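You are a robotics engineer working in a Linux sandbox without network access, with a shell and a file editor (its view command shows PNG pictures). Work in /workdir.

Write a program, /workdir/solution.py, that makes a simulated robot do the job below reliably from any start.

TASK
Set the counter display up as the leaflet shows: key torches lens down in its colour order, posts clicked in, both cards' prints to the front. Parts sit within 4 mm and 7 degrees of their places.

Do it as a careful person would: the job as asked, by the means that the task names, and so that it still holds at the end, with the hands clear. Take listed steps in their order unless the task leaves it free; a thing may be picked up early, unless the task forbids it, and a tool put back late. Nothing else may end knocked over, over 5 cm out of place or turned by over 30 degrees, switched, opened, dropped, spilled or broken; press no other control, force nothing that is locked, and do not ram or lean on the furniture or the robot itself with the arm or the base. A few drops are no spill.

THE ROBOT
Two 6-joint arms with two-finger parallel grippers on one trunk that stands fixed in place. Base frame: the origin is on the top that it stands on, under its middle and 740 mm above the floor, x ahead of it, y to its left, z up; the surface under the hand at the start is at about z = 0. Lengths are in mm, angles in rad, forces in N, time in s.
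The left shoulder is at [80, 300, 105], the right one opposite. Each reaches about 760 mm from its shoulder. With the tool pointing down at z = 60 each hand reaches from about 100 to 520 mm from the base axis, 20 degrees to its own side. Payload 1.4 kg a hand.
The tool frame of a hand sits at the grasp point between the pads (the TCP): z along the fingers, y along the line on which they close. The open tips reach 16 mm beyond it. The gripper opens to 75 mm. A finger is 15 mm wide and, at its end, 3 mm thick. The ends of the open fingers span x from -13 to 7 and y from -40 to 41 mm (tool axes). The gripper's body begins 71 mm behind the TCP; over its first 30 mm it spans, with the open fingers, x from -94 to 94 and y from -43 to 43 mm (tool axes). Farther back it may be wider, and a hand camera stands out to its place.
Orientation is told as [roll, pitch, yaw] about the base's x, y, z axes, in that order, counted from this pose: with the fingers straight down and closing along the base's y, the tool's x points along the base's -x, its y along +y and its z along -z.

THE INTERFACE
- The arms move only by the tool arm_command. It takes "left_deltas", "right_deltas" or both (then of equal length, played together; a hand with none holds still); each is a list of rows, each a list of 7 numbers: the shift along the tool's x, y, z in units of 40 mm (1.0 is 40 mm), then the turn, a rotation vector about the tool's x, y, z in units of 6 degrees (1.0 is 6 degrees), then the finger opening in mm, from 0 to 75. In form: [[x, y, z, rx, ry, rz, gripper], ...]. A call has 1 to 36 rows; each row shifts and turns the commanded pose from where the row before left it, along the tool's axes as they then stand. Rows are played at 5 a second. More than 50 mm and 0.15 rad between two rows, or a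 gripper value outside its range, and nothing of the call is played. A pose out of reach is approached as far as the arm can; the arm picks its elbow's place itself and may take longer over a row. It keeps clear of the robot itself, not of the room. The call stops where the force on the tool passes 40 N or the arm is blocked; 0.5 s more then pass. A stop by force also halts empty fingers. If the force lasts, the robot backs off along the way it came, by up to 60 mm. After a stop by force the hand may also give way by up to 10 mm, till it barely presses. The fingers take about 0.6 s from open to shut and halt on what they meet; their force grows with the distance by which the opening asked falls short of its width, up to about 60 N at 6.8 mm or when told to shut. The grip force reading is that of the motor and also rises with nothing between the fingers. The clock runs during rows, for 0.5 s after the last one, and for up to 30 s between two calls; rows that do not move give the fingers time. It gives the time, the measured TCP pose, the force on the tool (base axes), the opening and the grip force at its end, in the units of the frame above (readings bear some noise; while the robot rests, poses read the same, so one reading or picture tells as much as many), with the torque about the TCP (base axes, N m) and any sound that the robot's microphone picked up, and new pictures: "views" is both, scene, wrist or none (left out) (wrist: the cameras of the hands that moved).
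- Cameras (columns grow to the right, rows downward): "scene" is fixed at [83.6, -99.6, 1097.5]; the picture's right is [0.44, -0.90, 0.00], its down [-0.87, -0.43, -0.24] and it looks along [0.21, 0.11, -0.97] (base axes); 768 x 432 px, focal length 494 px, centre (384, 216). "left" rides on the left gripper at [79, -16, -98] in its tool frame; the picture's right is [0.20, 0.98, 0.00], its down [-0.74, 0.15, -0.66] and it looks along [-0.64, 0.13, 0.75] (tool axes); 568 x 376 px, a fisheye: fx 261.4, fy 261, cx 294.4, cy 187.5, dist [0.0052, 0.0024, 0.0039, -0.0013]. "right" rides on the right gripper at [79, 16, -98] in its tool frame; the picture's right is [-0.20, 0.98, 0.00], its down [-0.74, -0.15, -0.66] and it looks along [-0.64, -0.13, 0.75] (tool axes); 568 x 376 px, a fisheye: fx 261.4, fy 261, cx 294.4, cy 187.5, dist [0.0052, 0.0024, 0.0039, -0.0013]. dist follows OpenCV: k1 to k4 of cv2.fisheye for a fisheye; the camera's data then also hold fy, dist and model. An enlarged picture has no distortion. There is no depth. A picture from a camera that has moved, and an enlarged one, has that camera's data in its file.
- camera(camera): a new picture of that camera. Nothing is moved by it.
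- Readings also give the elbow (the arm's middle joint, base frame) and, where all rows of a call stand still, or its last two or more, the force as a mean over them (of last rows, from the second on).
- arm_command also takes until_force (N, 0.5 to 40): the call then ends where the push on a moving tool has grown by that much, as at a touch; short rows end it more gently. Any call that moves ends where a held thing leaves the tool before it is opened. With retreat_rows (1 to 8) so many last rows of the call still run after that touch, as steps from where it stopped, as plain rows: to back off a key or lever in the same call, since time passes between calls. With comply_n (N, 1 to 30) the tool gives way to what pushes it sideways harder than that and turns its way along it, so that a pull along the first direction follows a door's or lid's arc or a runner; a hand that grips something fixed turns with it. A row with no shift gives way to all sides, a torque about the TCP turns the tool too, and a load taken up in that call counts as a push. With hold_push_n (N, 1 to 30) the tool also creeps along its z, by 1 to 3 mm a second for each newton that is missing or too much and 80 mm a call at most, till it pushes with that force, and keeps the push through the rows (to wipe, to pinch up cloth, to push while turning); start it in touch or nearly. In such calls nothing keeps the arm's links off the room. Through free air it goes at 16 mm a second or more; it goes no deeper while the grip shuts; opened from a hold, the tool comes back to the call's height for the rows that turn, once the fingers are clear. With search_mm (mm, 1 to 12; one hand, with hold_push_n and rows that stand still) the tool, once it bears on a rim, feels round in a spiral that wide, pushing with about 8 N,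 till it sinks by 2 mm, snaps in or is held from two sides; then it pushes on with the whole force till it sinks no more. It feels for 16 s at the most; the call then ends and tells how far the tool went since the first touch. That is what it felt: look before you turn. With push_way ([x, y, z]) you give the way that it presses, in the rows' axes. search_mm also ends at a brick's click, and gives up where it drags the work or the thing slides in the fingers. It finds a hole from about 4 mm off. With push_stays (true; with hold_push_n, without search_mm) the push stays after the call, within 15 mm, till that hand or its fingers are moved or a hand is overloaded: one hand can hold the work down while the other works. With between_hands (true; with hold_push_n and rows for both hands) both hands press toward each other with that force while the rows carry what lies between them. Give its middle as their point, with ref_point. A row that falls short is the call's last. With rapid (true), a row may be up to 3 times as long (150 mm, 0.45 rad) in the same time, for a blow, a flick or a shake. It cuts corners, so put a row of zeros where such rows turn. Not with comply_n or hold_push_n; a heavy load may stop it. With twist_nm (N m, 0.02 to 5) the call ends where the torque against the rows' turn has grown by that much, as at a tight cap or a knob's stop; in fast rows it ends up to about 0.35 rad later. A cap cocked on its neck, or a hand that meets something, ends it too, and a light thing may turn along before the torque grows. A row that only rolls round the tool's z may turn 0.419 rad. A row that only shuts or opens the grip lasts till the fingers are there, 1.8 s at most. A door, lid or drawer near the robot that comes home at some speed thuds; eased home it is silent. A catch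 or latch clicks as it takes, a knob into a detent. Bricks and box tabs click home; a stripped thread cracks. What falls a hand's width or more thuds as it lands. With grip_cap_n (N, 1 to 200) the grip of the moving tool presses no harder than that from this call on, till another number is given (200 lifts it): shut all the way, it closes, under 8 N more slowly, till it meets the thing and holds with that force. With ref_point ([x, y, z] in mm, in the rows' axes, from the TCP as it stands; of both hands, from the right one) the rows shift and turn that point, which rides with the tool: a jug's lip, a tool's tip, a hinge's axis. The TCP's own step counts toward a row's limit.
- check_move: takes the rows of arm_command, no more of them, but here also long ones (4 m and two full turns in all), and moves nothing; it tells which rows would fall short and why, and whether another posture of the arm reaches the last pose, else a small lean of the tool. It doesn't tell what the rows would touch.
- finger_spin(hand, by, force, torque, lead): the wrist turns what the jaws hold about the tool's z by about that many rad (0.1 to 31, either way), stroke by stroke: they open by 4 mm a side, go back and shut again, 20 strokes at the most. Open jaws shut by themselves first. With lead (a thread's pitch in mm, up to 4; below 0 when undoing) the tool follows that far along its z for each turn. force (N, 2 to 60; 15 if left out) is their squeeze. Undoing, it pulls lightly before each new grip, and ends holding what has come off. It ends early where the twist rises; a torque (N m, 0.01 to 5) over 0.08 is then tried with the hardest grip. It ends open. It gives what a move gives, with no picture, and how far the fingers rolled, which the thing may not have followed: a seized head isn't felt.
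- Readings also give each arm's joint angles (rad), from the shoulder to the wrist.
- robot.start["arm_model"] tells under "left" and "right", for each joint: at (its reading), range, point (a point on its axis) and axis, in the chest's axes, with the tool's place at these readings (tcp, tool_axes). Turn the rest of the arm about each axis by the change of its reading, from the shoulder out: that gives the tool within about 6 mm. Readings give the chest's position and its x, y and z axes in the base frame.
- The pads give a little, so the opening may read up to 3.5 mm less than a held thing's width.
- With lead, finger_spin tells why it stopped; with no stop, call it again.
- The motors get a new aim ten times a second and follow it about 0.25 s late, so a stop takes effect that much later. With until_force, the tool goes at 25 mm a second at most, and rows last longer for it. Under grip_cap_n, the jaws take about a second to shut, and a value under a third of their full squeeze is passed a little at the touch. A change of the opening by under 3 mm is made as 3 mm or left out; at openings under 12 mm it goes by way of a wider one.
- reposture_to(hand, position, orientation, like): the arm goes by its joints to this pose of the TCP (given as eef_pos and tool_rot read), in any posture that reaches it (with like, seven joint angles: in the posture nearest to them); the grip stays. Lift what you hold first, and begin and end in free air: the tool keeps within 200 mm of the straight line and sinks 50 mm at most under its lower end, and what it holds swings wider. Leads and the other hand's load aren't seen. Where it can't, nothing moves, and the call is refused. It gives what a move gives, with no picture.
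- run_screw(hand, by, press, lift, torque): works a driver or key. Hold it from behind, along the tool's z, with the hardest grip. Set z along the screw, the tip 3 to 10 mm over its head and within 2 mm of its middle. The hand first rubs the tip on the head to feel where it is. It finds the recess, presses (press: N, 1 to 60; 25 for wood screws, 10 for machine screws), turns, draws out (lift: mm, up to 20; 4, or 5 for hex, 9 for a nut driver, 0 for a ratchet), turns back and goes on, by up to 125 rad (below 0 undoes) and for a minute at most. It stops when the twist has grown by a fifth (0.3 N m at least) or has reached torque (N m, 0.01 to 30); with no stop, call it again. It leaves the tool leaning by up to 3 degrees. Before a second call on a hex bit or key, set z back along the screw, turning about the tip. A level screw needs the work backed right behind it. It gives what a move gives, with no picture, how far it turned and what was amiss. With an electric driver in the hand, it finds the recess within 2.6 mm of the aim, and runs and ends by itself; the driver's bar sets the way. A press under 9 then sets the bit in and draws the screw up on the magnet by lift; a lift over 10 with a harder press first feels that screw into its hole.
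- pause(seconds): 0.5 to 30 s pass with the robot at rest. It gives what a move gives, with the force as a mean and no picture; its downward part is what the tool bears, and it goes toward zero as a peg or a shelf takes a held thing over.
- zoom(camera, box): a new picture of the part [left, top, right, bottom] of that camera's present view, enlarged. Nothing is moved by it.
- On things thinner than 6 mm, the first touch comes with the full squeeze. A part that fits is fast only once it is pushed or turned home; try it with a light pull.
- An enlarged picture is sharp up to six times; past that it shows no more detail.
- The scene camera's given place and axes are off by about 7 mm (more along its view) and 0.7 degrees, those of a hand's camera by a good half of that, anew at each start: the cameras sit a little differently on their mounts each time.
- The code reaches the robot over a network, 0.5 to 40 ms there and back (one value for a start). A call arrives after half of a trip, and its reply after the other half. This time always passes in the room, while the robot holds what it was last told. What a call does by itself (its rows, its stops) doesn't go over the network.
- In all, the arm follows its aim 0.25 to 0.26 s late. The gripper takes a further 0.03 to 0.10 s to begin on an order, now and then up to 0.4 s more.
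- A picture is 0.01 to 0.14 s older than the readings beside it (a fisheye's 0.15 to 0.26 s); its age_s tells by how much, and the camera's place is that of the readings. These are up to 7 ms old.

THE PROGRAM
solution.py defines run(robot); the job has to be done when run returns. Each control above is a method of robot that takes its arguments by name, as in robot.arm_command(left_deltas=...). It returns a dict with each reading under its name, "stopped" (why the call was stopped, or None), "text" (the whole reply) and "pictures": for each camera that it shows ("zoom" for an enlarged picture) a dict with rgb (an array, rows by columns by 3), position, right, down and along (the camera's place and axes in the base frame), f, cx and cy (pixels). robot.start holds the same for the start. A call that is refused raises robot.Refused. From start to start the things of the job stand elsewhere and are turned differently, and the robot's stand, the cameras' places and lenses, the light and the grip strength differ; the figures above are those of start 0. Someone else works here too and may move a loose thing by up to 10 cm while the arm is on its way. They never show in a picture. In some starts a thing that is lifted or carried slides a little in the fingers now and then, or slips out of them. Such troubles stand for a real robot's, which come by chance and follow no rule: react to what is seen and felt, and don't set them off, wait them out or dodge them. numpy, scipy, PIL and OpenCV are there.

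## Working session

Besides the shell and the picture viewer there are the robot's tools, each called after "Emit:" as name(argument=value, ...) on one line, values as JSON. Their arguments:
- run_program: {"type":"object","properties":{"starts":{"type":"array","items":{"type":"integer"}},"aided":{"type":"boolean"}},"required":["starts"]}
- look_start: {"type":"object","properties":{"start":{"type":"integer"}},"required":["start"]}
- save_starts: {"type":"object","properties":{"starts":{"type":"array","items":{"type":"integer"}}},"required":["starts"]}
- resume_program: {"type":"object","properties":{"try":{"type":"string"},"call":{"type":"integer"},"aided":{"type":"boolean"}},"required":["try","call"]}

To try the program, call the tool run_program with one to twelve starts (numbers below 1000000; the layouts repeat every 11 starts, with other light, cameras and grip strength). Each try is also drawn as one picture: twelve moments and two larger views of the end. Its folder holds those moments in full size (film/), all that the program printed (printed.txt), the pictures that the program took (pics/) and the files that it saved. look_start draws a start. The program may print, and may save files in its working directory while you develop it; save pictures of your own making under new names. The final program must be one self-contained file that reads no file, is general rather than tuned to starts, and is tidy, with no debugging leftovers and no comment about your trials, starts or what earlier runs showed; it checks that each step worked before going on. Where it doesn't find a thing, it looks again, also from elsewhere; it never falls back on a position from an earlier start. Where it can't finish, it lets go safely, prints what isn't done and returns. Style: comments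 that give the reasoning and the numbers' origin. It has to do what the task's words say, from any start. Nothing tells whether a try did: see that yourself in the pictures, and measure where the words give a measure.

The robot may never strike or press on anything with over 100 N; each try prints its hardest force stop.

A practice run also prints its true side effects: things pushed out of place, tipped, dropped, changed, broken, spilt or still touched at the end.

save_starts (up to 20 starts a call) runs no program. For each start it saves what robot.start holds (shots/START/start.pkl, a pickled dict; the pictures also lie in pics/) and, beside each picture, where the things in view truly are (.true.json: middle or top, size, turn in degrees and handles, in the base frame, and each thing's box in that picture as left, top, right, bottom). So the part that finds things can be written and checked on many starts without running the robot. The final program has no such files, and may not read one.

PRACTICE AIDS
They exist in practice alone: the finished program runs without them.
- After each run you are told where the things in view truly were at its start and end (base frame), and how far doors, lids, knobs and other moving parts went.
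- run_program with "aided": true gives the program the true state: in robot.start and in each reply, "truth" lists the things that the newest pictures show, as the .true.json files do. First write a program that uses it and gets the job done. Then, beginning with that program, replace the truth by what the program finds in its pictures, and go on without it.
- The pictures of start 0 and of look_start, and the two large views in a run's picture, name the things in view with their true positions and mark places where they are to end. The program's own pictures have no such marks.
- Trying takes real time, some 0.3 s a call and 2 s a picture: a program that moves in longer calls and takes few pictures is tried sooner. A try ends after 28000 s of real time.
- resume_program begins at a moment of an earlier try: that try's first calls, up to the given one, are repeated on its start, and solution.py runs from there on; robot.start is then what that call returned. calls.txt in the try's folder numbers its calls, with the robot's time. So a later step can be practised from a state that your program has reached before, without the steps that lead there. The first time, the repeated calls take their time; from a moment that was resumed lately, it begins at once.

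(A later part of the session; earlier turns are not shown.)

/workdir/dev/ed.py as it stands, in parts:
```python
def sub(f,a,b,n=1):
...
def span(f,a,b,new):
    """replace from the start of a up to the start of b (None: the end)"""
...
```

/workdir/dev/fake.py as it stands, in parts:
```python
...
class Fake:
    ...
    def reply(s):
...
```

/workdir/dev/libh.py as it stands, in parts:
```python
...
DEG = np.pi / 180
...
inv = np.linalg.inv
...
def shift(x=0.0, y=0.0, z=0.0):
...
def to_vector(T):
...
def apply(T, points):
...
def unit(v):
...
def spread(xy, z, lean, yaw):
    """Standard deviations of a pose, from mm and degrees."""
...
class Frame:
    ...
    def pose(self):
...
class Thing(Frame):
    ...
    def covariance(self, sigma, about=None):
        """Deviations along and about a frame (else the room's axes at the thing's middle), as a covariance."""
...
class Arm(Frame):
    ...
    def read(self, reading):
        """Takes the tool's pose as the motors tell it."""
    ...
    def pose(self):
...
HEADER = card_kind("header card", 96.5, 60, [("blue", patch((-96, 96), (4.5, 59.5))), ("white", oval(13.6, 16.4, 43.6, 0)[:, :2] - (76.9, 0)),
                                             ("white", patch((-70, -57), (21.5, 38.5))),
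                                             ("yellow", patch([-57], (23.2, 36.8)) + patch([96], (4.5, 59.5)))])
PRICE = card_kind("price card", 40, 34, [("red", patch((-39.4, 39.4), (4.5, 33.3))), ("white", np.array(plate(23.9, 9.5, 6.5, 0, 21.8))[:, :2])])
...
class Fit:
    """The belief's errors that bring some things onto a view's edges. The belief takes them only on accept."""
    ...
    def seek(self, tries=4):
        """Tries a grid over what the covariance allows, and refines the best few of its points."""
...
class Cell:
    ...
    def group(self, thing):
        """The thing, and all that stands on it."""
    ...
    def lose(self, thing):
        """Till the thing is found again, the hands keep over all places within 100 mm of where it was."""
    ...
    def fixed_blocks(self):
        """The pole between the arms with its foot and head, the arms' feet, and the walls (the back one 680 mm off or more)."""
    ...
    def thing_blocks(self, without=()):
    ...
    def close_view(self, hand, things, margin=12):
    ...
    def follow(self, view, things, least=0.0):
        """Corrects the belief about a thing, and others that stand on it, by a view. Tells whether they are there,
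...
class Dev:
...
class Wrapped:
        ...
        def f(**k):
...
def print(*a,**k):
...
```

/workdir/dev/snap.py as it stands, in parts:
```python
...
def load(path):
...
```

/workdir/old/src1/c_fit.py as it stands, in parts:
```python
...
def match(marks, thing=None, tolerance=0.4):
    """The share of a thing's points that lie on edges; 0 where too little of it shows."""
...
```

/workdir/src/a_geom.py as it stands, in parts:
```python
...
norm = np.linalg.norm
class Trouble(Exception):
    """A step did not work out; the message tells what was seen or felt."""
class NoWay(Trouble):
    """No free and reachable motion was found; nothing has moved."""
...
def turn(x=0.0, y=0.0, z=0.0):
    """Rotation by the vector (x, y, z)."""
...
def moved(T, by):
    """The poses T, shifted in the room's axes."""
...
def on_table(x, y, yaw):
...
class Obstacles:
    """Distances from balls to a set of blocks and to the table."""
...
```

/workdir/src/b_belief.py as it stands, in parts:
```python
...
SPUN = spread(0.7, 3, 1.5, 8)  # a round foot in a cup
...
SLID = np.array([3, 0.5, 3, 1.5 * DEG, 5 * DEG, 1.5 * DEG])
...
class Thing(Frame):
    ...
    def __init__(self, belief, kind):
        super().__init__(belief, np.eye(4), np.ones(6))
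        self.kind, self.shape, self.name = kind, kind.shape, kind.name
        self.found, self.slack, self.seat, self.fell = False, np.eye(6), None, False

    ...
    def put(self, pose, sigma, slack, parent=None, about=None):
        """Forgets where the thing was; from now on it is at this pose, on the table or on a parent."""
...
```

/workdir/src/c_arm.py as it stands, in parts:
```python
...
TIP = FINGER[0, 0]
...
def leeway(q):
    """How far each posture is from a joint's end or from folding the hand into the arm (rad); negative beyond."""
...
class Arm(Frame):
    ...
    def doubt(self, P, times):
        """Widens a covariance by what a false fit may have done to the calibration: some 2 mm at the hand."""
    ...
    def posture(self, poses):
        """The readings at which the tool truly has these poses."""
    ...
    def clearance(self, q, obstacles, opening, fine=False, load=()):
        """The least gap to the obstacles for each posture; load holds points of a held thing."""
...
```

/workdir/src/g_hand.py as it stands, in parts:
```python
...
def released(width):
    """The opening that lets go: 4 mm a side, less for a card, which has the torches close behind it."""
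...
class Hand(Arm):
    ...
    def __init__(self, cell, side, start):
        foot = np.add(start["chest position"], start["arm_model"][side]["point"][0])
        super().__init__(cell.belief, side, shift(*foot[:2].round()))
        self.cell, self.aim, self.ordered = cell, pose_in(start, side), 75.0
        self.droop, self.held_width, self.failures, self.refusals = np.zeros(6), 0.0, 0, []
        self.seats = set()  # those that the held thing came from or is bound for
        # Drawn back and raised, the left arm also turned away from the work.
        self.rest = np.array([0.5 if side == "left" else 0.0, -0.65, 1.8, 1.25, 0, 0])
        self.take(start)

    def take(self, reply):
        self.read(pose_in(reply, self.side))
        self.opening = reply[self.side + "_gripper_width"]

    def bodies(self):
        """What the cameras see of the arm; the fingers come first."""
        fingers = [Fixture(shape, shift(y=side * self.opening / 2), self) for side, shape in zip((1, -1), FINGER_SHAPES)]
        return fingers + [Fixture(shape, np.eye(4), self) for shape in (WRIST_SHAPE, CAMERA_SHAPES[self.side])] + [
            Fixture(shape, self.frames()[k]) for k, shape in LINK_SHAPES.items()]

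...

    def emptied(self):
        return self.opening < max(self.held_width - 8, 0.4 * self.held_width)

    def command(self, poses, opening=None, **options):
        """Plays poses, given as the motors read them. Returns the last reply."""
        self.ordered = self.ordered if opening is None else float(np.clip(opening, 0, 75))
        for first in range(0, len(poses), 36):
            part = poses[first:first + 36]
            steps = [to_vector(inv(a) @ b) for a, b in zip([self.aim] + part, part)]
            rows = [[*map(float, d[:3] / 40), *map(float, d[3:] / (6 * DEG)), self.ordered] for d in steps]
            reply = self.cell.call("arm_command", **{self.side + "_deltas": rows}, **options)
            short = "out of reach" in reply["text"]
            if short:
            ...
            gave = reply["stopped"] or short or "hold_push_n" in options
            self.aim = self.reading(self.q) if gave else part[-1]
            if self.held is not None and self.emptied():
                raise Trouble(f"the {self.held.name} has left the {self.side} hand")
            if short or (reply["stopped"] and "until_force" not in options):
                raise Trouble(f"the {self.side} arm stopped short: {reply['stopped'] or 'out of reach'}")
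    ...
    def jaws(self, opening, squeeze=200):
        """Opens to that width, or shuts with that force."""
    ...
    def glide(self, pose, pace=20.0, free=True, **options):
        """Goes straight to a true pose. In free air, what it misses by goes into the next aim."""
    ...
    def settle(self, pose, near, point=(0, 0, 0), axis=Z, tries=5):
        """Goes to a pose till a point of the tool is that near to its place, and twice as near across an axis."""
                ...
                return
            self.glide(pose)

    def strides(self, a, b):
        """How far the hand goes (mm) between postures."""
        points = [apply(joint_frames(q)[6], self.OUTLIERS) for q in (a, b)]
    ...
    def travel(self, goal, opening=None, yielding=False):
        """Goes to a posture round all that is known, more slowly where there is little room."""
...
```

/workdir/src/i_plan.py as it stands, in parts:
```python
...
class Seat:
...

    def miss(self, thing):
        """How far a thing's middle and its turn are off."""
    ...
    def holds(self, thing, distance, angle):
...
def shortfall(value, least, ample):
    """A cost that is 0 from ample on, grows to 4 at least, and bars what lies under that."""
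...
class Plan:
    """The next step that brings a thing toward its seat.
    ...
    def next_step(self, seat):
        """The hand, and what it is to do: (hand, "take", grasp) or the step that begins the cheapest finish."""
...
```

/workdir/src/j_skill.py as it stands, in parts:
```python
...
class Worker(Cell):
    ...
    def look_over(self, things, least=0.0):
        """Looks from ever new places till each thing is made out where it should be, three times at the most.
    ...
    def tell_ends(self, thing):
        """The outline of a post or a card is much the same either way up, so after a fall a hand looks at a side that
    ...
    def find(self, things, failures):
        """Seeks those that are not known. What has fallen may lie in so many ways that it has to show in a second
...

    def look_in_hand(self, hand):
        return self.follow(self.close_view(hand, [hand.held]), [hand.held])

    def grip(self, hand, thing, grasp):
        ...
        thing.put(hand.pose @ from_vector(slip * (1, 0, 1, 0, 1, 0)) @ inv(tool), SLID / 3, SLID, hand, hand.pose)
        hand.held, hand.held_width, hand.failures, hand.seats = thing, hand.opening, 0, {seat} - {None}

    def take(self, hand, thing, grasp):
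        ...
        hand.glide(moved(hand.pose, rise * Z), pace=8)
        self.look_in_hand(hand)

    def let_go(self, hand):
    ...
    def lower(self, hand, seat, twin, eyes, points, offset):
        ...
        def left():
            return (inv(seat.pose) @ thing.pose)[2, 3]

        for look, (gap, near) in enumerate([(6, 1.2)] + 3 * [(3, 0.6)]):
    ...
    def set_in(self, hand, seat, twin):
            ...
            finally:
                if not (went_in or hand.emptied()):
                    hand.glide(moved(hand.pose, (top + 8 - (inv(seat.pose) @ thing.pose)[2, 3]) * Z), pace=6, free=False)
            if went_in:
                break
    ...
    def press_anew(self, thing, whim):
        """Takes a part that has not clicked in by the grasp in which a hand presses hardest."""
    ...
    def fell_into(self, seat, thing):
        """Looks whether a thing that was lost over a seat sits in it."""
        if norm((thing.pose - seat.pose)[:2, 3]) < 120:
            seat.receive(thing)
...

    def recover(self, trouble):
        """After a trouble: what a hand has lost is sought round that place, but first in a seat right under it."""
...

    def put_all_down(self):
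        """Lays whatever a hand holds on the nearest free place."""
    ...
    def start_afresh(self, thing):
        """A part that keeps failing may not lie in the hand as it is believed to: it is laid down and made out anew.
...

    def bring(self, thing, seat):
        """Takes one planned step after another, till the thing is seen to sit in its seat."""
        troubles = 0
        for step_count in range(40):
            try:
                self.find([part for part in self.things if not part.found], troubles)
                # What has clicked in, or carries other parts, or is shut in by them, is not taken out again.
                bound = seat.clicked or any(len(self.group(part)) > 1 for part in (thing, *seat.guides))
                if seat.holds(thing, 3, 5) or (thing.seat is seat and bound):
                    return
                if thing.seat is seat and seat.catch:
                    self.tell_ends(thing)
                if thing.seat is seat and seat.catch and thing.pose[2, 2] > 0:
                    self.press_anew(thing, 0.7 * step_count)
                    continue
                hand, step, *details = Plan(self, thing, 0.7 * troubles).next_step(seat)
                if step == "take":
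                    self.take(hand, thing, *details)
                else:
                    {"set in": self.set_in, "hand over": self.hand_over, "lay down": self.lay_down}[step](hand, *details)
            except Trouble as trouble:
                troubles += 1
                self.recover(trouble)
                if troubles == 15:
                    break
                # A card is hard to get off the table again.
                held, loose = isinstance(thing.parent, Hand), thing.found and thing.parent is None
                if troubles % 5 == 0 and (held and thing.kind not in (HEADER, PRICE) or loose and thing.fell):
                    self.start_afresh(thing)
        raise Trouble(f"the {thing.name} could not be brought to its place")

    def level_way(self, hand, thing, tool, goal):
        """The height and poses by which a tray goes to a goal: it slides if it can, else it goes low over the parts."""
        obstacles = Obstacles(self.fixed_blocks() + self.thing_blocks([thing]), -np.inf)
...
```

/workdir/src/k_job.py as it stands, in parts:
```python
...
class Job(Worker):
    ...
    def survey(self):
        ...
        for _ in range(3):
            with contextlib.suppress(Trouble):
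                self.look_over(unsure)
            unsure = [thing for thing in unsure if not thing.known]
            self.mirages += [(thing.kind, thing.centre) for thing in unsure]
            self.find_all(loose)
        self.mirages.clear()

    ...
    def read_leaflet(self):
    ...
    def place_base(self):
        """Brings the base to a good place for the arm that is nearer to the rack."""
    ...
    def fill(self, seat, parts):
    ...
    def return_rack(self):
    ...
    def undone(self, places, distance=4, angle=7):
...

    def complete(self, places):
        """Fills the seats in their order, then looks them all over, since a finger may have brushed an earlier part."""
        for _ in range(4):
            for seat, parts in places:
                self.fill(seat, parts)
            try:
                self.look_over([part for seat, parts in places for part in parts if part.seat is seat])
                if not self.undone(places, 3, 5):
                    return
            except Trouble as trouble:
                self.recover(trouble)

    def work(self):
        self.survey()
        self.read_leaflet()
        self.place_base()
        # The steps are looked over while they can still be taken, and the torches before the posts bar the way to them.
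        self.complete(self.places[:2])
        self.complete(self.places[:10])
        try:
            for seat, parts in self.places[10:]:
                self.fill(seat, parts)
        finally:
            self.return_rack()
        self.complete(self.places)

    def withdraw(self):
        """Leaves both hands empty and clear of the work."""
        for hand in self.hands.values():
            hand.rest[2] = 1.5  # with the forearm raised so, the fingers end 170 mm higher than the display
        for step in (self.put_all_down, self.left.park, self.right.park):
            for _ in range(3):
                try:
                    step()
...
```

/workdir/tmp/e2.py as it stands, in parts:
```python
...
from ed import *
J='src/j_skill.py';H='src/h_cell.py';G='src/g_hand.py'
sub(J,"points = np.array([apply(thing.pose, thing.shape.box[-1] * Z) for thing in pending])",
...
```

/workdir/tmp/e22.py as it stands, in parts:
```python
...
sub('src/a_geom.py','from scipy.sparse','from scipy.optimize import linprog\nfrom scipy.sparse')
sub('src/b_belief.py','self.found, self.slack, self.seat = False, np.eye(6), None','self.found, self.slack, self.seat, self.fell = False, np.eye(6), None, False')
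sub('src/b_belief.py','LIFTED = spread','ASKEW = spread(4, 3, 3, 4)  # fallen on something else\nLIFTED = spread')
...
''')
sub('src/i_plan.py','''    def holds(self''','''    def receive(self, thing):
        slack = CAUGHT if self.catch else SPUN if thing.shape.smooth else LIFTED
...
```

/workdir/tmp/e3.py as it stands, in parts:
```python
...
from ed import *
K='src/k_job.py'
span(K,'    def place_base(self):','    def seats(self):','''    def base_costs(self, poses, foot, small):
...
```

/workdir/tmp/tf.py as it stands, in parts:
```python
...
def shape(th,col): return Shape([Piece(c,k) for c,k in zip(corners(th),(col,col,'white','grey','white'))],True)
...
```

```bash
cd /workdir && cat dev/sum.py; cat tmp/yaw2.py; cat tmp/yaw1.py | head -60; grep -n "def torch_kind" -A48 src/d_parts.py; ls runs/051_start199 runs/046_* | head -30
```

```text
"""python3 dev/sum.py RUN [STARTS...]: what went amiss in each try"""
import sys,glob,re,os
run=sys.argv[1];want=sys.argv[2:]
for d in sorted(glob.glob('/workdir/runs/%s_start*'%run),key=lambda d:int(d.split('start')[-1])):
    k=d.split('start')[-1]
    if want and k not in want: continue
    if not os.path.exists(d+'/log.txt'): print(k,'no log');continue
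    L=open(d+'/log.txt').read().split('\n')
    plans=[l for l in L if ' PLAN ' in l]
    steps={s:sum(' %s cost'%s in l for l in plans) for s in('take','set in','hand over','lay down')}
    print('== start',k,'layout',int(k)%11,[l for l in L if l.startswith('[')][-1].split(']')[0]+']',steps,'unseen',sum('UNSEEN' in l for l in L),'clear',sum('> clear_away' in l for l in L))
    for l in L:
        if 'stops so far' in l and re.search(r'arm_command None \[.[^,]*stops so far',l): continue
        if 'SAY' in l or 'lower False' in l or '> lose' in l or 'Traceback' in l or ('>>' in l and 'click' not in l and 'snap' not in l) or re.search(r'< (survey|read_leaflet|complete|return_rack|place_base)',l): print('   ',l[:190])
import sys;sys.path.insert(0,'/workdir/dev')
from snap import *
Dev.quiet=True;Dev.log=open('/dev/null','w')
run=sys.argv[1];k=int(sys.argv[2])
for n in map(int,sys.argv[3:]):
    c,v=load('/workdir/runs/%s/snap/%03d.pkl'%(run,n))
    t=c.things[k];p0=t.pose
    out=[Dev.cam,t.name,getattr(t.parent,'side',getattr(t.parent,'name',None)),t.centre.round(),'sd',np.round(np.sqrt(np.diag(c.belief.P)[t.part][3:])/DEG,1)]
    for grp in ([c.things[2]],):
        if t.centre[2]<100 and t.parent is not None and norm(t.centre-c.things[2].centre)<130: c.follow(v,c.things[2].stack+[c.things[4]])
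    p0=t.pose
    P=c.belief.P.copy();P[t.part,t.part]+=t.covariance(spread(2,2,2,10),t.pose@shift(*t.shape.centre));f=Fit(v,[t],P).seek();x0=c.belief.x;c.belief.x=f.x
    out+=['free',np.round(to_vector(inv(p0)@t.pose)[3:]/DEG,1),'%.2f'%f.match];c.belief.x=x0
    builtins.print(n,*out)
import sys;sys.path.insert(0,'/workdir/dev')
from snap import *
Dev.quiet=True;Dev.log=open('/dev/null','w')
run=sys.argv[1]
for n in map(int,sys.argv[2:]):
    c,v=load('/workdir/runs/%s/snap/%03d.pkl'%(run,n))
    ts=[t for t in c.things if 'torch' in t.name and t.found]
    t=min(ts,key=lambda t:norm(v.pixels([t.centre])[0]-v.size/2));base=c.things[2]
    rel=lambda: np.round(Rotation.from_matrix((inv(base.pose)@t.pose)[:3,:3]).as_euler('xyz',degrees=True),1)
    out=[t.name,t.centre.round(),'belief',rel(),'sd',np.round(np.sqrt(np.diag(c.belief.P)[t.part][3:])/DEG,1)]
    P=c.belief.P.copy();t.doubt(P,1.5);f=Fit(v,[t],P).seek();x0=c.belief.x;c.belief.x=f.x;out+=['free',rel(),'%.2f'%f.match];c.belief.x=x0
    builtins.print(n,*out)
144:def torch_kind(colour):
145-    """Its z runs from the lens to the tail, and its white crank lies toward -y."""
146-    head = [oval(r, -r, r, z) for r, z in ((12.9, 0), (12.65, 7), (12.3, 14), (10.35, 22))]
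147-    body = [oval(*s, 2.2) for s in ((9.6, -10, 10.5, 22), (9.7, -13.8, 14.6, 26), (10.6, -15.2, 17, 31), (11.6, -15.6, 17.9, 38),
148-                                    (11.4, -15.8, 17.7, 45), (10.45, -15.1, 16.5, 51), (8.85, -12, 14.1, 56),
149-                                    (6.7, -8.1, 10.7, 59.5), (3.3, -1.8, 5.8, 62.4))]
150-    rim = oval(6.6, -19.2, 18.3, 0, 3.4)[:, :2]
151-    crank = [(k * x - 0.4 - 0.02 * z, y, 40.5 + m * z) for x, z in rim
152-             for k, y, m in ((1, -13.4, 1), (0.86, -17.2 + 1.6 * max(0, z / 18.5) ** 2 - 0.02 * z, 0.9))]
153-    lens = [Piece(np.vstack([oval(r, -r, r, z) for z in (front, 1)]), name) for r, front, name in ((10.4, -0.04, "grey"), (8.95, -0.08, "white"))]
154-    shape = Shape(painted([np.vstack(head), np.vstack(body)], colour) + [Piece(crank, "white")] + lens, True)
155-    blocks = [block((-12.8, 12.8), (-12.8, 12.8), (0, 23), 12.8), block((-11.5, 11.5), (-15, 18), (25, 56), 10.5),
156-              block((-7, 7), (-10, 13), (56, 62.5), 6), block((-5, 5), (-18, -12), (22, 50), 3), block((-4, 4), (-16.4, -12), (50, 59), 2)]
157-    # It lies on its head's rim and its body, rolled 15 degrees toward the crank.
158-    rests = [shift(z=12.8) @ turn(y=93 * DEG) @ turn(z=roll * DEG) for roll in (165, 15)] + [np.eye(4)]
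159-    # The flats of the body are for setting it in; the head is for picking it up. Neither touches the crank or
160-    # the switch beside the neck.
161-    grasps = [(T, w, o, cost + 3 * (T[1, 0] > 0)) for T, w, o, cost in pinches((0, 0, 42), X, -Z, 23, 10, (0, 15, 25, 35, 50))]
162-    for angle in (-30, -15, 0, 15, 30, 150, 165, 180, 195, 210):
163-        grasps += pinches((0, 0, 8), level(angle + 90), -level(angle), 25.3, 7.5, LEANS)
164-    # Close to an arm's foot the camera may bar these; then it is drawn out by its round belly or by its two ends.
165-    makeshifts = []
166-    for angle in (-15, 0, 15, 165, 180, 195):
167-        makeshifts += pinches((0, 1, 31.2), Z, -level(angle), 62.4, 3, LEANS, 4)
168-        for skew, width, cost in ((0, 35, 2.5), (-0.6, 38, 5), (0.6, 38, 5)):
169-            makeshifts += pinches((0, 0, 42), unit(level(angle + 90) + skew * Z), -level(angle), width, 4, LEANS, cost)
170-    return Kind(colour + " torch", shape, blocks, rests, grasps, 20, flats=X, makeshifts=makeshifts)
171-
172-
173-def post_kind():
174-    top = POST_LENGTH
175-    lips = [[(x * hx, s * y, z) for x in (1, -1) for hx, y, z in (
176-        (9, 2.1, GROOVE_FOOT), (9, 7, GROOVE_FOOT), (9, 7, top - 3), (9, 2.1, top - 3), (8, 6, top), (8, 3.65, top))] for s in (1, -1)]
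177-    web = [(x * hx, s * 2.1, z) for x in (1, -1) for s in (1, -1) for hx, z in ((3.1, GROOVE_FOOT), (3.1, top - 3.2), (1.55, top))]
178-    shape = Shape(painted([box((-9, 9), (-7, 7), (0, GROOVE_FOOT)), web] + lips, "white"))
179-    grasps, makeshifts = [], []
180-    for closing, across, width in ((X, Y, 18), (Y, X, 14)):
181-        # From a lean of 36 degrees on, the post's foot is out of the camera's view.
182-        for leans, cost in ((LEANS[:6], 0), (LEANS[6:] + (75,), 1.5)):
183-            grasps += pinches((0, 0, top - 16), closing, -Z, width, 10, leans, cost)
184-        for side in (across, -across):
185-            grasps += pinches((0, 0, 85), closing, side, width, 3.5, LEANS, 2)
186-            # A fallen post may lie close to other things, which leave only its upper edges or one end free.
187-            for z, depth in itertools.product((12, 35, 60, 85, 105, 125, 145), (2, -3)):
188-                makeshifts += pinches((0, 0, z), closing, side, width, depth, (-36, -15, 0, 15, 36), 3 + abs(z - 75) / 15 - depth / 3)
189-    return Kind("post", shape, [block((-9, 9), (-7, 7), (0, top))],
190-                lying(shape, np.eye(4), ON_SIDES[0], turn(y=np.pi / 2)), grasps, 40, BOTH_WAYS, fronts=(X, -X),
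191-                makeshifts=makeshifts, slants=[spin(axis, angle * DEG) for axis in (0, 1) for angle in (-65, -35, 35, 65)])
192-
runs/046_start171:
calls.txt
film
film.png
pics
printed.txt
solution.py

runs/046_start172:
calls.txt
film
film.png
pics
printed.txt
solution.py

runs/046_start173:
calls.txt
film
film.png
pics
printed.txt
solution.py

runs/046_start174:
calls.txt
film
film.png
pics
printed.txt
```

```bash
cd /workdir && pkill -f dev/sim.py; cat dev/snap.py; cat > tmp/yaw3.py <<'E'
import sys,re;sys.path.insert(0,'/workdir/dev')
from snap import *
Dev.quiet=True;Dev.log=open('/dev/null','w')
for run in sys.argv[1:]:
    L=open('/workdir/runs/%s/log.txt'%run).read().split('\n');views=[];inset=False;k=0
    for l in L:
        if '> set_in' in l: inset=True;k+=1
        if '> let_go' in l or 'TROUBLE' in l: inset=False
        m=re.match(r'\[(\d+) .*fit \w+ \w+ torch match',l)
        if m and inset and (k,int(m[1])) not in views: views.append((k,int(m[1])))
    for k,n in views:
        c,v=load('/workdir/runs/%s/snap/%03d.pkl'%(run,n))
        hs=[h for h in c.hands.values() if h.held is not None and 'torch' in h.held.name]
        if not hs: continue
        t=hs[0].held;p0=t.pose
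        P=c.belief.P.copy();P[t.part,t.part]+=t.covariance(spread(2,2,2,10),t.pose@shift(*t.shape.centre));f=Fit(v,[t],P).seek();x0=c.belief.x;c.belief.x=f.x
        d=to_vector(inv(p0)@t.pose)[3:]/DEG;c.belief.x=x0
        eye=unit(apply(inv(p0),v.camera.pose[:3,3])-t.shape.centre)
        builtins.print(run,k,n,t.name.split()[0],hs[0].side,'own' if Dev.cam==hs[0].side else 'other','%.1f %.2f'%(d[2],f.match),*('%.2f'%e for e in eye),'toolx %.2f'%(inv(t.local)[1,0]),flush=True)
E
(python3 tmp/yaw3.py 051_start199 051_start195 051_start196 > tmp/yawA.txt 2>&1 &) ; timeout 560 python3 tmp/yaw3.py 051_start200 051_start198 051_start201 > tmp/yawB.txt 2>&1; cat tmp/yawA.txt tmp/yawB.txt | wc -l; cut -c10- tmp/yawA.txt | head -70
```

```text
"""load a snapshot of the belief with its picture"""
import sys,os,re,pickle;sys.path.insert(0,'/workdir/dev')
import libh as L
from libh import *
from fake import Fake
def kinds(): 
    K={}
    for v in list(vars(L).values())+list(L.TORCHES.values()):
        if isinstance(v,L.Kind): K[v.name]=v
    return K
def load(path):
    d=pickle.load(open(path,'rb'));run=os.path.dirname(os.path.dirname(os.path.abspath(path)))
    f=run+'/start.pkl'
    if not os.path.exists(f): f='/workdir/shots/%s/start.pkl'%run.split('start')[-1]
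    r=Fake(f,L);c=Cell(r);K=kinds();Dev.cell=c;Dev.truth=d['truth']
    for name,found,home,slack,parent in d['things']:
        t=c.add(K[name]);t.found,t.home,t.slack=found,home,slack
    for t,(*_,parent) in zip(c.things,d['things']): t.parent=c.hands[parent] if isinstance(parent,str) else None if parent is None else c.things[parent]
    if len(d['x'])<len(c.belief.x):
        keep=np.r_[0:c.left.lens.part.start,c.right.lens.part.stop:len(c.belief.x)];x=c.belief.x.copy();P=c.belief.P.copy();x[keep]=d['x'];P[np.ix_(keep,keep)]=d['P'];d['x'],d['P']=x,P
    c.belief.x,c.belief.P=d['x'],d['P'];c.scene_camera.home=d['scene'];c.side_wall=d['wall'];c.far_left=d.get('far_left');c.tints=d.get('tints',{})
    for k,(q,lev,op,cam,aim,held) in d['hands'].items():
        h=c.hands[k];h.q,h.levers,h.opening,h.camera.home,h.aim=q,lev,op,cam,aim;h.held=None if held is None else c.things[held]
        r.T[k]=h.reading(q);r.g[k]=op
    pic=dict(d['picture'],rgb=cv2.imdecode(d['png'],1));Dev.picture=pic;Dev.cam=d['cam']
    return c,View(pic,c.scene_camera if d['cam']=='scene' else c.hands[d['cam']].lens,c.bodies(),c.tints.get(d['cam'],0.))
def true_pose(name,k=0):
    t=[t for t in Dev.truth if t['name']==name][k];return shift(*t['centre'][:2],t['foot_top_z'][0])@turn(z=t['yaw']*DEG)
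253
199 3 97 green right own 1.7 0.97 -0.16 -0.84 0.52 toolx -0.91
199 3 98 green right other -6.6 0.98 -0.46 0.69 0.56 toolx -0.91
199 3 99 green right own 1.7 0.97 -0.16 -0.85 0.51 toolx -0.91
199 3 100 green right other -5.2 0.97 -0.46 0.69 0.56 toolx -0.91
199 3 101 green right own 1.6 0.97 -0.16 -0.85 0.51 toolx -0.91
199 4 117 purple right own 1.0 0.96 -0.15 -0.75 0.65 toolx -0.97
199 4 118 purple right other 0.8 0.98 -0.50 0.71 0.49 toolx -0.97
199 4 119 purple right own 0.9 0.97 -0.16 -0.75 0.64 toolx -0.97
199 4 120 purple right other 1.2 0.98 -0.50 0.71 0.50 toolx -0.97
199 4 121 purple right own 0.8 0.97 -0.16 -0.75 0.64 toolx -0.97
199 5 132 red right own 1.7 0.97 -0.16 -0.84 0.52 toolx -0.91
199 5 133 red right other -1.5 0.98 -0.44 0.71 0.55 toolx -0.91
199 5 134 red right own 1.6 0.97 -0.16 -0.85 0.50 toolx -0.90
199 5 135 red right other -1.5 0.98 -0.43 0.71 0.56 toolx -0.90
199 5 136 red right own 1.5 0.97 -0.16 -0.85 0.50 toolx -0.90
199 6 147 yellow right own 1.0 0.96 -0.15 -0.74 0.65 toolx -0.97
199 6 148 yellow right other -2.4 0.96 -0.53 0.72 0.45 toolx -0.97
199 6 149 yellow right own 0.9 0.96 -0.16 -0.75 0.65 toolx -0.97
199 6 150 yellow right other 1.0 0.98 -0.53 0.72 0.45 toolx -0.97
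199 6 151 yellow right own 0.8 0.96 -0.16 -0.75 0.65 toolx -0.97
199 7 178 red right own 0.6 0.96 -0.16 -0.56 0.82 toolx -1.00
199 7 179 red right other 2.3 0.97 -0.59 0.77 0.25 toolx -1.00
199 7 180 red right own 0.5 0.95 -0.16 -0.56 0.81 toolx -1.00
199 7 181 red right other 2.5 0.98 -0.59 0.76 0.26 toolx -1.00
199 7 182 red right own 0.5 0.96 -0.16 -0.56 0.81 toolx -1.00
199 8 193 yellow right own 1.2 0.96 -0.16 -0.74 0.65 toolx -0.97
199 8 194 yellow right other -0.1 0.93 -0.32 0.89 0.32 toolx -0.97
199 8 195 yellow right own 1.1 0.96 -0.16 -0.74 0.65 toolx -0.97
199 8 196 yellow right other -6.1 0.95 -0.32 0.89 0.32 toolx -0.97
199 8 197 yellow right own 1.0 0.96 -0.16 -0.74 0.65 toolx -0.97
199 9 208 green right own 1.6 0.95 -0.16 -0.83 0.53 toolx -0.92
199 9 209 green right other -2.8 0.97 -0.37 0.60 0.71 toolx -0.92
199 9 210 green right own 1.4 0.96 -0.16 -0.83 0.53 toolx -0.91
199 9 211 green right other -4.7 0.98 -0.37 0.60 0.71 toolx -0.91
199 9 212 green right own 1.3 0.96 -0.16 -0.83 0.53 toolx -0.91
199 10 223 purple right own -2.5 0.96 -0.15 -0.56 0.81 toolx -1.00
199 10 224 purple right other -4.6 0.97 -0.39 0.87 0.31 toolx -1.00
199 10 225 purple right own -2.5 0.97 -0.15 -0.57 0.81 toolx -1.00
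199 10 226 purple right other -3.6 0.95 -0.39 0.86 0.32 toolx -1.00
199 10 227 purple right own -2.3 0.97 -0.15 -0.57 0.81 toolx -1.00
195 3 118 green right own 1.1 0.96 -0.13 -0.77 0.63 toolx -0.96
195 3 119 green right other -2.8 0.98 0.89 -0.45 0.02 toolx -0.96
195 3 120 green right own 1.1 0.97 -0.13 -0.77 0.62 toolx -0.96
195 3 121 green right other -2.8 0.97 0.89 -0.45 0.03 toolx -0.96
195 3 122 green right own 1.2 0.97 -0.13 -0.77 0.62 toolx -0.96
195 4 133 purple right own 1.4 0.97 -0.13 -0.86 0.49 toolx -0.91
195 4 134 purple right other 2.1 0.95 -0.78 -0.62 0.11 toolx -0.90
195 4 135 purple right own 1.3 0.98 -0.13 -0.86 0.49 toolx -0.90
195 4 136 purple right other 1.7 0.95 -0.78 -0.61 0.12 toolx -0.90
195 4 137 purple right own 1.2 0.97 -0.14 -0.86 0.49 toolx -0.90
195 5 148 red right own 1.7 0.97 -0.14 -0.85 0.50 toolx -0.91
195 5 149 red right other 1.6 0.93 -0.58 -0.12 0.81 toolx -0.91
195 5 150 red right own 1.4 0.97 -0.14 -0.86 0.50 toolx -0.91
195 5 151 red right other 6.8 0.91 -0.57 -0.12 0.81 toolx -0.91
195 5 152 red right own 1.1 0.98 -0.14 -0.86 0.50 toolx -0.91
195 6 163 yellow right own 1.7 0.97 -0.14 -0.77 0.63 toolx -0.96
195 6 164 yellow right other 1.5 0.97 -0.77 -0.64 0.05 toolx -0.97
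195 6 165 yellow right own 1.5 0.97 -0.14 -0.77 0.63 toolx -0.96
195 6 166 yellow right other 1.4 0.96 -0.76 -0.65 0.06 toolx -0.96
195 6 167 yellow right own 1.3 0.96 -0.15 -0.77 0.62 toolx -0.96
195 7 183 red right own 1.0 0.97 -0.13 -0.76 0.64 toolx -0.97
195 7 184 red right other -1.7 0.95 0.77 -0.55 0.32 toolx -0.97
195 7 185 red right own 1.3 0.96 -0.13 -0.76 0.63 toolx -0.97
195 7 186 red right other -1.8 0.97 0.77 -0.54 0.32 toolx -0.97
195 7 187 red right own 1.2 0.96 -0.13 -0.76 0.63 toolx -0.97
195 8 198 yellow left own 0.5 0.97 0.10 -0.84 0.53 toolx -0.91
195 8 199 yellow left other 0.2 0.95 0.88 0.05 0.46 toolx -0.91
195 8 200 yellow left own 1.0 0.96 0.10 -0.84 0.53 toolx -0.91
195 8 201 yellow left other 0.9 0.95 0.88 0.05 0.47 toolx -0.91
195 8 202 yellow left own 1.2 0.97 0.10 -0.84 0.53 toolx -0.91
```

```bash
cd /workdir && cat tmp/yawA.txt tmp/yawB.txt | python3 -c "
import sys,collections,numpy as np
D=collections.OrderedDict()
for l in sys.stdin:
    w=l.split()
    if len(w)<8: print(l);continue
    D.setdefault((w[0][9:],w[1],w[3],w[4],w[-1][0]),{'own':[],'other':[]})[w[5]].append(float(w[6]))
for k,v in D.items(): print(*k,'own',v['own'],'other',v['other'])
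"
```

```text
199 3 green right - own [1.7, 1.7, 1.6] other [-6.6, -5.2]
199 4 purple right - own [1.0, 0.9, 0.8] other [0.8, 1.2]
199 5 red right - own [1.7, 1.6, 1.5] other [-1.5, -1.5]
199 6 yellow right - own [1.0, 0.9, 0.8] other [-2.4, 1.0]
199 7 red right - own [0.6, 0.5, 0.5] other [2.3, 2.5]
199 8 yellow right - own [1.2, 1.1, 1.0] other [-0.1, -6.1]
199 9 green right - own [1.6, 1.4, 1.3] other [-2.8, -4.7]
199 10 purple right - own [-2.5, -2.5, -2.3] other [-4.6, -3.6]
195 3 green right - own [1.1, 1.1, 1.2] other [-2.8, -2.8]
195 4 purple right - own [1.4, 1.3, 1.2] other [2.1, 1.7]
195 5 red right - own [1.7, 1.4, 1.1] other [1.6, 6.8]
195 6 yellow right - own [1.7, 1.5, 1.3] other [1.5, 1.4]
195 7 red right - own [1.0, 1.3, 1.2] other [-1.7, -1.8]
195 8 yellow left - own [0.5, 1.0, 1.2] other [0.2, 0.9]
195 9 green right - own [1.9, 1.3, 1.4] other [1.4, 1.2]
195 10 purple right - own [1.4, 1.3, 1.2] other [1.7, 2.2]
196 3 green right - own [1.2, 0.9, 0.9] other [-0.5, -0.5]
196 4 purple right - own [1.6, 1.7, 2.0] other [0.3, 7.8]
196 5 red right - own [1.7, 1.5, 1.4] other [13.0, -1.1]
196 6 yellow right - own [1.7, 1.4, 1.5] other [-3.9, -3.6]
196 7 red right - own [1.4, 1.3, 0.9] other [-3.4, -3.9]
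196 8 yellow right 1 own [-0.1, 0.6, 0.6] other [1.6, 1.2]
196 9 green right - own [1.7, 1.6, 1.5] other [0.4, -0.3]
196 10 purple right - own [1.9, 1.9, 1.9] other [1.9, 0.5]
200 3 green right - own [1.7, 1.8, 1.8] other [-5.4, -4.7]
200 4 purple right - own [-1.7, -1.5, -1.5, -0.7, -0.4] other [-1.7, -2.0, -3.1, -3.1]
200 5 purple right - own [-0.6, -0.3, -0.4] other [-2.1, -1.5]
200 6 red right - own [1.5, 1.3, 1.6] other [-1.4, -1.9]
200 7 yellow right - own [0.3, 0.3, 0.4] other [0.7, -3.2]
200 8 red right - own [0.9, 0.9, 1.1] other [-4.0, -4.2]
200 9 yellow right - own [1.1, 0.9, 0.9] other [-0.8, -0.3]
200 10 green right - own [0.6, 0.8, 0.7] other [-4.2, -4.1]
200 11 purple right - own [-3.2, -3.1, -3.1] other [-2.8, 1.1]
198 3 green right - own [0.7, 0.7, 0.7] other [2.0, 1.0]
198 4 purple right - own [1.1, 0.9, 0.9] other [2.9, 2.7]
198 5 red right - own [1.2, 1.2, 1.2] other [1.1, 0.6]
198 6 yellow right - own [1.3, 1.4, 1.3, 1.2, 1.1] other [-2.4, -2.6, 4.6, 4.4]
198 7 red right - own [1.1, 1.1, 1.0] other [-1.4, -1.2]
198 8 yellow right - own [2.0, 2.0, 1.8] other [-3.5, -4.1]
198 9 green right - own [1.8, 1.5, 1.5] other [-8.4, 0.1]
198 10 purple right - own [1.2, 1.0, 1.0] other [3.8, 2.5]
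201 3 green right - own [1.7, 1.6, 1.6] other [-1.8, -1.0]
201 4 purple right - own [1.8, 2.0, 1.8] other [-3.9, -1.7]
201 5 red right - own [1.8, 1.8, 1.8] other [-0.9, 0.2]
201 6 yellow right - own [0.9, 1.1, 1.0] other [-0.6, -0.9]
201 7 red right - own [1.6, 1.6, 1.6] other [-1.8, -1.5]
201 8 yellow right - own [1.4, 1.2, 1.0] other [-5.1, -0.4]
201 9 green right - own [2.0, 1.8, 1.7] other [-3.8, -2.6]
201 10 purple right - own [1.8, 1.7, 0.8] other [0.7, 0.6]
```

```bash
cd /workdir && cp -r src keep/src_w20a && cat > tmp/e20.py <<'E'
import sys;sys.path.insert(0,'/workdir/dev')
from ed import *
G,J,K,B='src/g_hand.py','src/j_skill.py','src/k_job.py','src/b_belief.py'
sub(G,'''        self.droop, self.held_width, self.failures, self.refusals = np.zeros(6), 0.0, 0, []
''','''        self.droop, self.failures, self.refusals = np.zeros(6), 0, []
        self.held_width, self.slipped = 0.0, False
''')
sub(G,'''        self.opening = reply[self.side + "_gripper_width"]
''','''        self.opening = reply[self.side + "_gripper_width"]
        # In a steady hold the opening drifts by 1.2 mm at the most.
        self.slipped |= self.held is not None and abs(self.opening - self.held_width) > min(3.5, 0.6 * self.held_width)

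    def hold(self, thing):
        self.held, self.held_width, self.slipped = thing, self.opening, False
''')
sub(G,'''    def emptied(self):
        return self.opening < max(self.held_width - 8, 0.4 * self.held_width)

''','')
sub(G,'''            if self.held is not None and self.emptied():
                raise Trouble(f"the {self.held.name} has left the {self.side} hand")
''','''            self.slipped |= "left the tool" in reply["text"]
            if self.held is not None and self.slipped:
                raise Trouble(f"the {self.held.name} has slipped in the {self.side} hand")
''')
sub(G,'''                return
            self.glide(pose)

    def strides''','''                return
            droop, force = self.droop, self.glide(pose)[self.side + "_contact_force"]
            # Friction alone reads up to 15 N. Aiming off for a miss that comes with more would only press harder.
            miss = (self.pose - pose)[:3, 3]
            if norm(miss) > 10 and unit(miss) @ force > 16:
                self.droop = droop
                self.glide(moved(self.pose, 10 * unit(miss)), free=False)
                raise Trouble(f"something is in the {self.side} hand's way")

    def strides''')
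sub(J,'''        hand.held, hand.held_width, hand.failures, hand.seats = thing, hand.opening, 0, {seat} - {None}
''','''        hand.hold(thing)
        hand.failures, hand.seats = 0, {seat} - {None}
''')
sub(J,'''    def look_in_hand(self, hand):
        return self.follow(self.close_view(hand, [hand.held]), [hand.held])
''','''    def look_in_hand(self, hand, spun=False):
        """Tells whether the held thing shows where it is believed. With spun, its turn about its own axis is taken
        from this view alone: the pads leave an oval body up to 5 degrees askew, which shows only from close by."""
        thing, view = hand.held, self.close_view(hand, [hand.held])
        seen = self.follow(view, [thing])
        if seen and spun:
            P = self.belief.P.copy()
            P[thing.part, thing.part] += thing.covariance(SPUN, thing.pose)
            fit = Fit(view, [thing], P).seek()
            if fit.match > 0.85:
                thing.home = thing.home @ turn(z=(fit.x - self.belief.x)[thing.part][5])
        return seen
''')
sub(J,'''        self.look_in_hand(hand)
        if self.tell_ends(thing):''','''        self.look_in_hand(hand, thing.shape.smooth)
        if self.tell_ends(thing):''')
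sub(J,'''                if not (went_in or hand.emptied()):
                    hand.glide(moved(hand.pose, (top + 8 - (inv(seat.pose) @ thing.pose)[2, 3]) * Z), pace=6, free=False)
''','''                if not (went_in or hand.slipped):
                    hand.glide(moved(hand.pose, max(top + 8 - seat.offset(thing)[2], 5) * Z), pace=6, free=False)
''')
sub(J,'''            return (inv(seat.pose) @ thing.pose)[2, 3]
''','''            return seat.offset(thing)[2]
''')
sub('src/i_plan.py','''    def miss(self, thing):''','''    def offset(self, thing):
        """Where a thing's foot is, in the seat's axes."""
        return (inv(self.pose) @ thing.pose)[:3, 3]

    def miss(self, thing):''')
sub(J,'''        if norm((thing.pose - seat.pose)[:2, 3]) < 120:''','''        if norm(seat.offset(thing)[:2]) < 120:''')
span(J,'    def recover(self, trouble):','    def put_all_down','''    def shed(self, hand):
        """Sets a thing that hangs in the fingers in an unknown way down on a free place, by touch, and lets it go."""
        thing = hand.held
        hand.glide(moved(hand.pose, 40 * Z))
        # What is caught again hangs lower than it did.
        thing.put(moved(thing.pose, -25 * Z), SLID, SLID, hand, hand.pose)
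        x, y, yaw = self.random.normal(0, (150, 200, 0.5), (800, 3)).T
        lowest = min(apply(hand.pose, hand.load())[:, 2].min(), hand.pose[2, 3] - 25)
        tools = shift(*hand.pose[:2, 3]) @ on_table(x, y, yaw) @ shift(*-hand.pose[:2, 3], 25 - lowest) @ hand.pose
        q, obstacles = hand.posture(tools), Obstacles(self.fixed_blocks() + self.thing_blocks([thing]), -np.inf)
        costs = shortfall(np.minimum(leeway(q), leeway(hand.posture(moved(tools, -50 * Z)))), 0.03, 0.2) + np.hypot(x, y) / 100
        # It is kept as far from all else as it would be at the bottom.
        low = np.nan_to_num(hand.posture(moved(tools, -25 * Z)))
        costs += 3 * shortfall(hand.clearance(low, obstacles, 75, load=hand.load()), 15, 70)
        if not np.isfinite(costs.min()):
            raise NoWay(f"no place to set the {thing.name} down")
        tool = tools[costs.argmin()]
        hand.travel(q[costs.argmin()])
        hand.settle(tool, 3)
        for depth in np.arange(8, min(tool[2, 3] - TIP - 4, 70), 8):
            hand.glide(moved(tool, -depth * Z), pace=4, free=False)
            if hand.pose[2, 3] > tool[2, 3] - depth + 5:
                break
        hand.held, thing.fell = None, True
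        self.lose(thing)
        hand.glide(hand.pose, free=False)
        hand.jaws(75)
        hand.glide(moved(hand.pose, 50 * Z), pace=10)

    def after_slip(self, hand):
        """The fingers may have caught the thing again. If not, it is sought round that place, but first in a seat under it."""
        thing, hand.held = hand.held, None
        seated = any(norm(seat.offset(thing)[:2]) < 10 and seat.offset(thing)[2] < seat.depth for seat in hand.seats)
        with contextlib.suppress(Trouble):
            hand.command([hand.aim] * 3)  # time for empty fingers to shut
            if hand.opening > 0.6 and not seated:
                hand.hold(thing)
                if not self.look_in_hand(hand):
                    self.shed(hand)
                return
        hand.held, thing.fell = None, True
        with contextlib.suppress(Trouble):
            hand.jaws(released(hand.held_width))
        if not any(self.fell_into(seat, thing) for seat in hand.seats):
            self.lose(thing)

    def recover(self, trouble):
        """After a trouble the arms are trusted less, and what has slipped is seen to."""
        print(f"{trouble}; trying again")
        for hand in self.hands.values():
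            hand.doubt(self.belief.P, 0.0 if isinstance(trouble, NoWay) else 0.5)
            if hand.held is not None and hand.slipped:
                self.after_slip(hand)

''')
sub(J,'''        with contextlib.suppress(Trouble):
            self.put_all_down()
            thing.fell = True
''','''        with contextlib.suppress(Trouble):
            if isinstance(thing.parent, Hand) and not self.look_in_hand(thing.parent):
                self.shed(thing.parent)
            self.put_all_down()
            thing.fell = True
''')
span(J,'    def bring(self, thing, seat):','    def level_way','''    def bring(self, thing, seat):
        """Takes one planned step after another, till the thing is seen to sit in its seat or five of them have failed."""
        for step_count in range(30):
            try:
                self.find([part for part in self.things if not part.found], thing.troubles)
                # What has clicked in, or carries other parts, or is shut in by them, is not taken out again.
                bound = seat.clicked or any(len(self.group(part)) > 1 for part in (thing, *seat.guides))
                if seat.holds(thing, 3, 5) or (thing.seat is seat and bound):
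                    return
                if any(hand.held not in (None, thing) for hand in self.hands.values()):
                    self.put_all_down()
                if thing.seat is seat and seat.catch:
                    self.tell_ends(thing)
                if thing.seat is seat and seat.catch and thing.pose[2, 2] > 0:
                    self.press_anew(thing, 0.7 * step_count)
                    continue
                hand, step, *details = Plan(self, thing, 0.7 * thing.troubles).next_step(seat)
                if step == "take":
                    self.take(hand, thing, *details)
                else:
                    {"set in": self.set_in, "hand over": self.hand_over, "lay down": self.lay_down}[step](hand, *details)
            except Trouble as trouble:
                thing.troubles += 1
                self.recover(trouble)
                if thing.troubles % 5 == 0:
                    # A card is hard to get off the table again.
                    held, loose = isinstance(thing.parent, Hand), thing.found and thing.parent is None
                    if held and thing.kind not in (HEADER, PRICE) or loose and thing.fell:
                        self.start_afresh(thing)
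                    break
        raise Trouble(f"the {thing.name} could not be brought to its place")

''')
sub(B,'''self.found, self.slack, self.seat, self.fell = False, np.eye(6), None, False''','''self.found, self.slack, self.seat, self.fell, self.troubles = False, np.eye(6), None, False, 0''')
span(K,'    def complete(self, places):','    def withdraw','''    def complete(self, places):
        """Fills the seats in their order, then looks them all over, since a finger may have brushed an earlier part.
        It also looks when a part keeps failing: an earlier one may be out of its seat and in the way."""
        for _ in range(5):
            try:
                for seat, parts in places:
                    self.fill(seat, parts)
            except Trouble as trouble:
                self.recover(trouble)
            try:
                self.look_over([part for seat, parts in places for part in parts if part.seat is seat])
                if not self.undone(places, 3, 5):
                    return
            except Trouble as trouble:
                self.recover(trouble)
        if self.undone(places, 10, 20):
            raise Trouble("a part keeps failing, and the next ones would be in its way")

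    def work(self):
        self.survey()
        self.read_leaflet()
        self.place_base()
        # The steps are looked over while they can still be taken, and the torches before the posts bar the way to them.
        self.complete(self.places[:2])
        self.complete(self.places[:10])
        try:
            self.complete(self.places)
        finally:
            self.return_rack()
        if self.rack in self.origins:
            self.complete(self.places)

''')
E
python3 tmp/e20.py && grep -n "emptied\|TIP\b" src/*.py dev/*.py | grep -v "^dev/lib" | head; grep -n "def clearance" -A32 src/c_arm.py; grep -n "def moved" -A8 src/a_geom.py; grep -n "def doubt" -A10 src/c_arm.py; grep -n "def clearance" -A25 src/a_geom.py
```

```text
src/c_arm.py:17:TIP = FINGER[0, 0]
src/c_arm.py:21:    (0, 38, TIP, 0), (85, 8, -105, 29), (-94, 45, -62, 0), (5, 45, -62, 0), (-76, 27, -83, 20))])
src/c_arm.py:80:    FINE = finger_points((TIP, 12, 8, 3, -3, -11.5, -20, -28, -35, -44, -52.2, -60.7), 8)
src/c_arm.py:81:    COARSE = finger_points((TIP, 2, -11.5, -35, -52.2), 30)
src/c_arm.py:187:        levels = (TIP, 9, 2, -5, -12, -20, -28, -36, -48, -62)
src/d_parts.py:62:    pad = shift(*(-FINGER_BACK * depth - (1, 0, TIP)))
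src/j_skill.py:139:                hand.glide(thing.pose @ shift(y=5 * np.sign(tool[1, 2]) - apply(tool, TIP * Z)[1]) @ tool, pace=3, free=False)
src/j_skill.py:360:        for depth in np.arange(8, min(tool[2, 3] - TIP - 4, 70), 8):
171:    def clearance(self, q, obstacles, opening, fine=False, load=()):
172-        """The least gap to the obstacles for each posture; load holds points of a held thing."""
173-        frames = self.frames_at(q)
174-        centres, radii = self.hand_balls(opening, fine, load)
175-        gaps = np.minimum(obstacles.clearance(apply(frames[6], centres), radii),
176-                          obstacles.clearance(self.link_centres(frames), np.concatenate(list(LINK_BALLS.values()))[:, 3]))
177-        # The robot judges the way round itself by its readings.
178-        near = frames[6][:, 0, 3] < 260
179-        if near.any():
180-            centres = np.broadcast_to(centres, (len(q), *centres.shape[-2:]))[near]
181-            gaps[near] = np.minimum(gaps[near], self.shoulders.clearance(apply(self.reading(q[near]), centres), radii))
182-        return gaps
183-
184-    def hand_blocks(self, opening):
185-        """The hand as an obstacle, in the tool's frame. A finger's wedge is a stack of thin blocks."""
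186-        blocks = [block(*PALM), block((-78, -10), (-34, 34), (-166, -100), 34)]
187-        levels = (TIP, 9, 2, -5, -12, -20, -28, -36, -48, -62)
188-        for end, root in zip(levels, levels[1:]):
189-            points = finger_points((end, root), 100) + [0, opening / 2, 0]
190-            xs, ys, zs = np.array([points.min(0), points.max(0)]).T
191-            blocks += [block(xs, side * ys, zs) for side in (1, -1)]
192-        eye = self.camera.local
193-        return blocks + placed(eye, [block((-14, 14), (-14, 14), (-26, 3))]) + [
194-            block((-15, eye[0, 3]), sorted((eye[1, 3] * 1.5, -eye[1, 3] / 2)), (-128, -102))]
195-
196-    def blocks(self, q=None, opening=None):
197-        """The whole arm as an obstacle."""
198-        frames = self.frames() if q is None else self.frames_at(q)
199-        blocks = placed(frames[6], self.hand_blocks(self.opening if opening is None else opening))
200-        for k, balls in LINK_BALLS.items():
201-            blocks += placed(frames[k], [block((x - r, x + r), (y - r, y + r), (z - 0.8 * r, z + 0.8 * r), r)
202-                                         for x, y, z, r in balls])
203-        return blocks
55:def moved(T, by):
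56-    """The poses T, shifted in the room's axes."""
57-    T = T + np.zeros(np.shape(by)[:-1] + (1, 1))
58-    T[..., :3, 3] += by
59-    return T
60-
61-
62-def on_table(x, y, yaw):
63-    return moved(spin(2, yaw), np.stack([x, y, 0 * x], -1))
105:    def doubt(self, P, times):
106-        """Widens a covariance by what a false fit may have done to the calibration: some 2 mm at the hand."""
107-        P[self.part, self.part] += np.diag((times * spread(1, 1, 0.05, 0.05)) ** 2)
108-        P[self.zeros, self.zeros] += np.diag((times * np.array([0.1, 0.15, 0.15, 0.3, 0.3, 0.3]) * DEG) ** 2)
109-
110-    @staticmethod
111-    def levers_at(q):
112-        frames = joint_frames(q)
113-        weight = apply(frames[6], (-44, 0, -100))
114-        return np.stack([np.cross(T[..., :3, joint[1]], T[..., :3, 3] - weight)[..., 2]
115-                         for T, joint in zip(frames, JOINTS)], -1) / 1000
175:    def clearance(self, centres, radii, far=40.0):
176-        """For each set of balls (sets x balls x 3): the least gap, up to far."""
177-        gap = np.minimum((centres[..., 2] - radii).min(1) - self.floor, far)
178-        middle = centres.mean(1)
179-        extent = (norm(centres - middle[:, None], axis=2) + radii).max(1)
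180-        near = self.distances(middle) - extent < far
181-        for k in np.flatnonzero(near.any(1)):
182-            d = self.distances(centres[near[k]].reshape(-1, 3), slice(k, k + 1)).reshape(-1, centres.shape[1])
183-            gap[near[k]] = np.minimum(gap[near[k]], (d - radii).min(1))
184-        return gap
```

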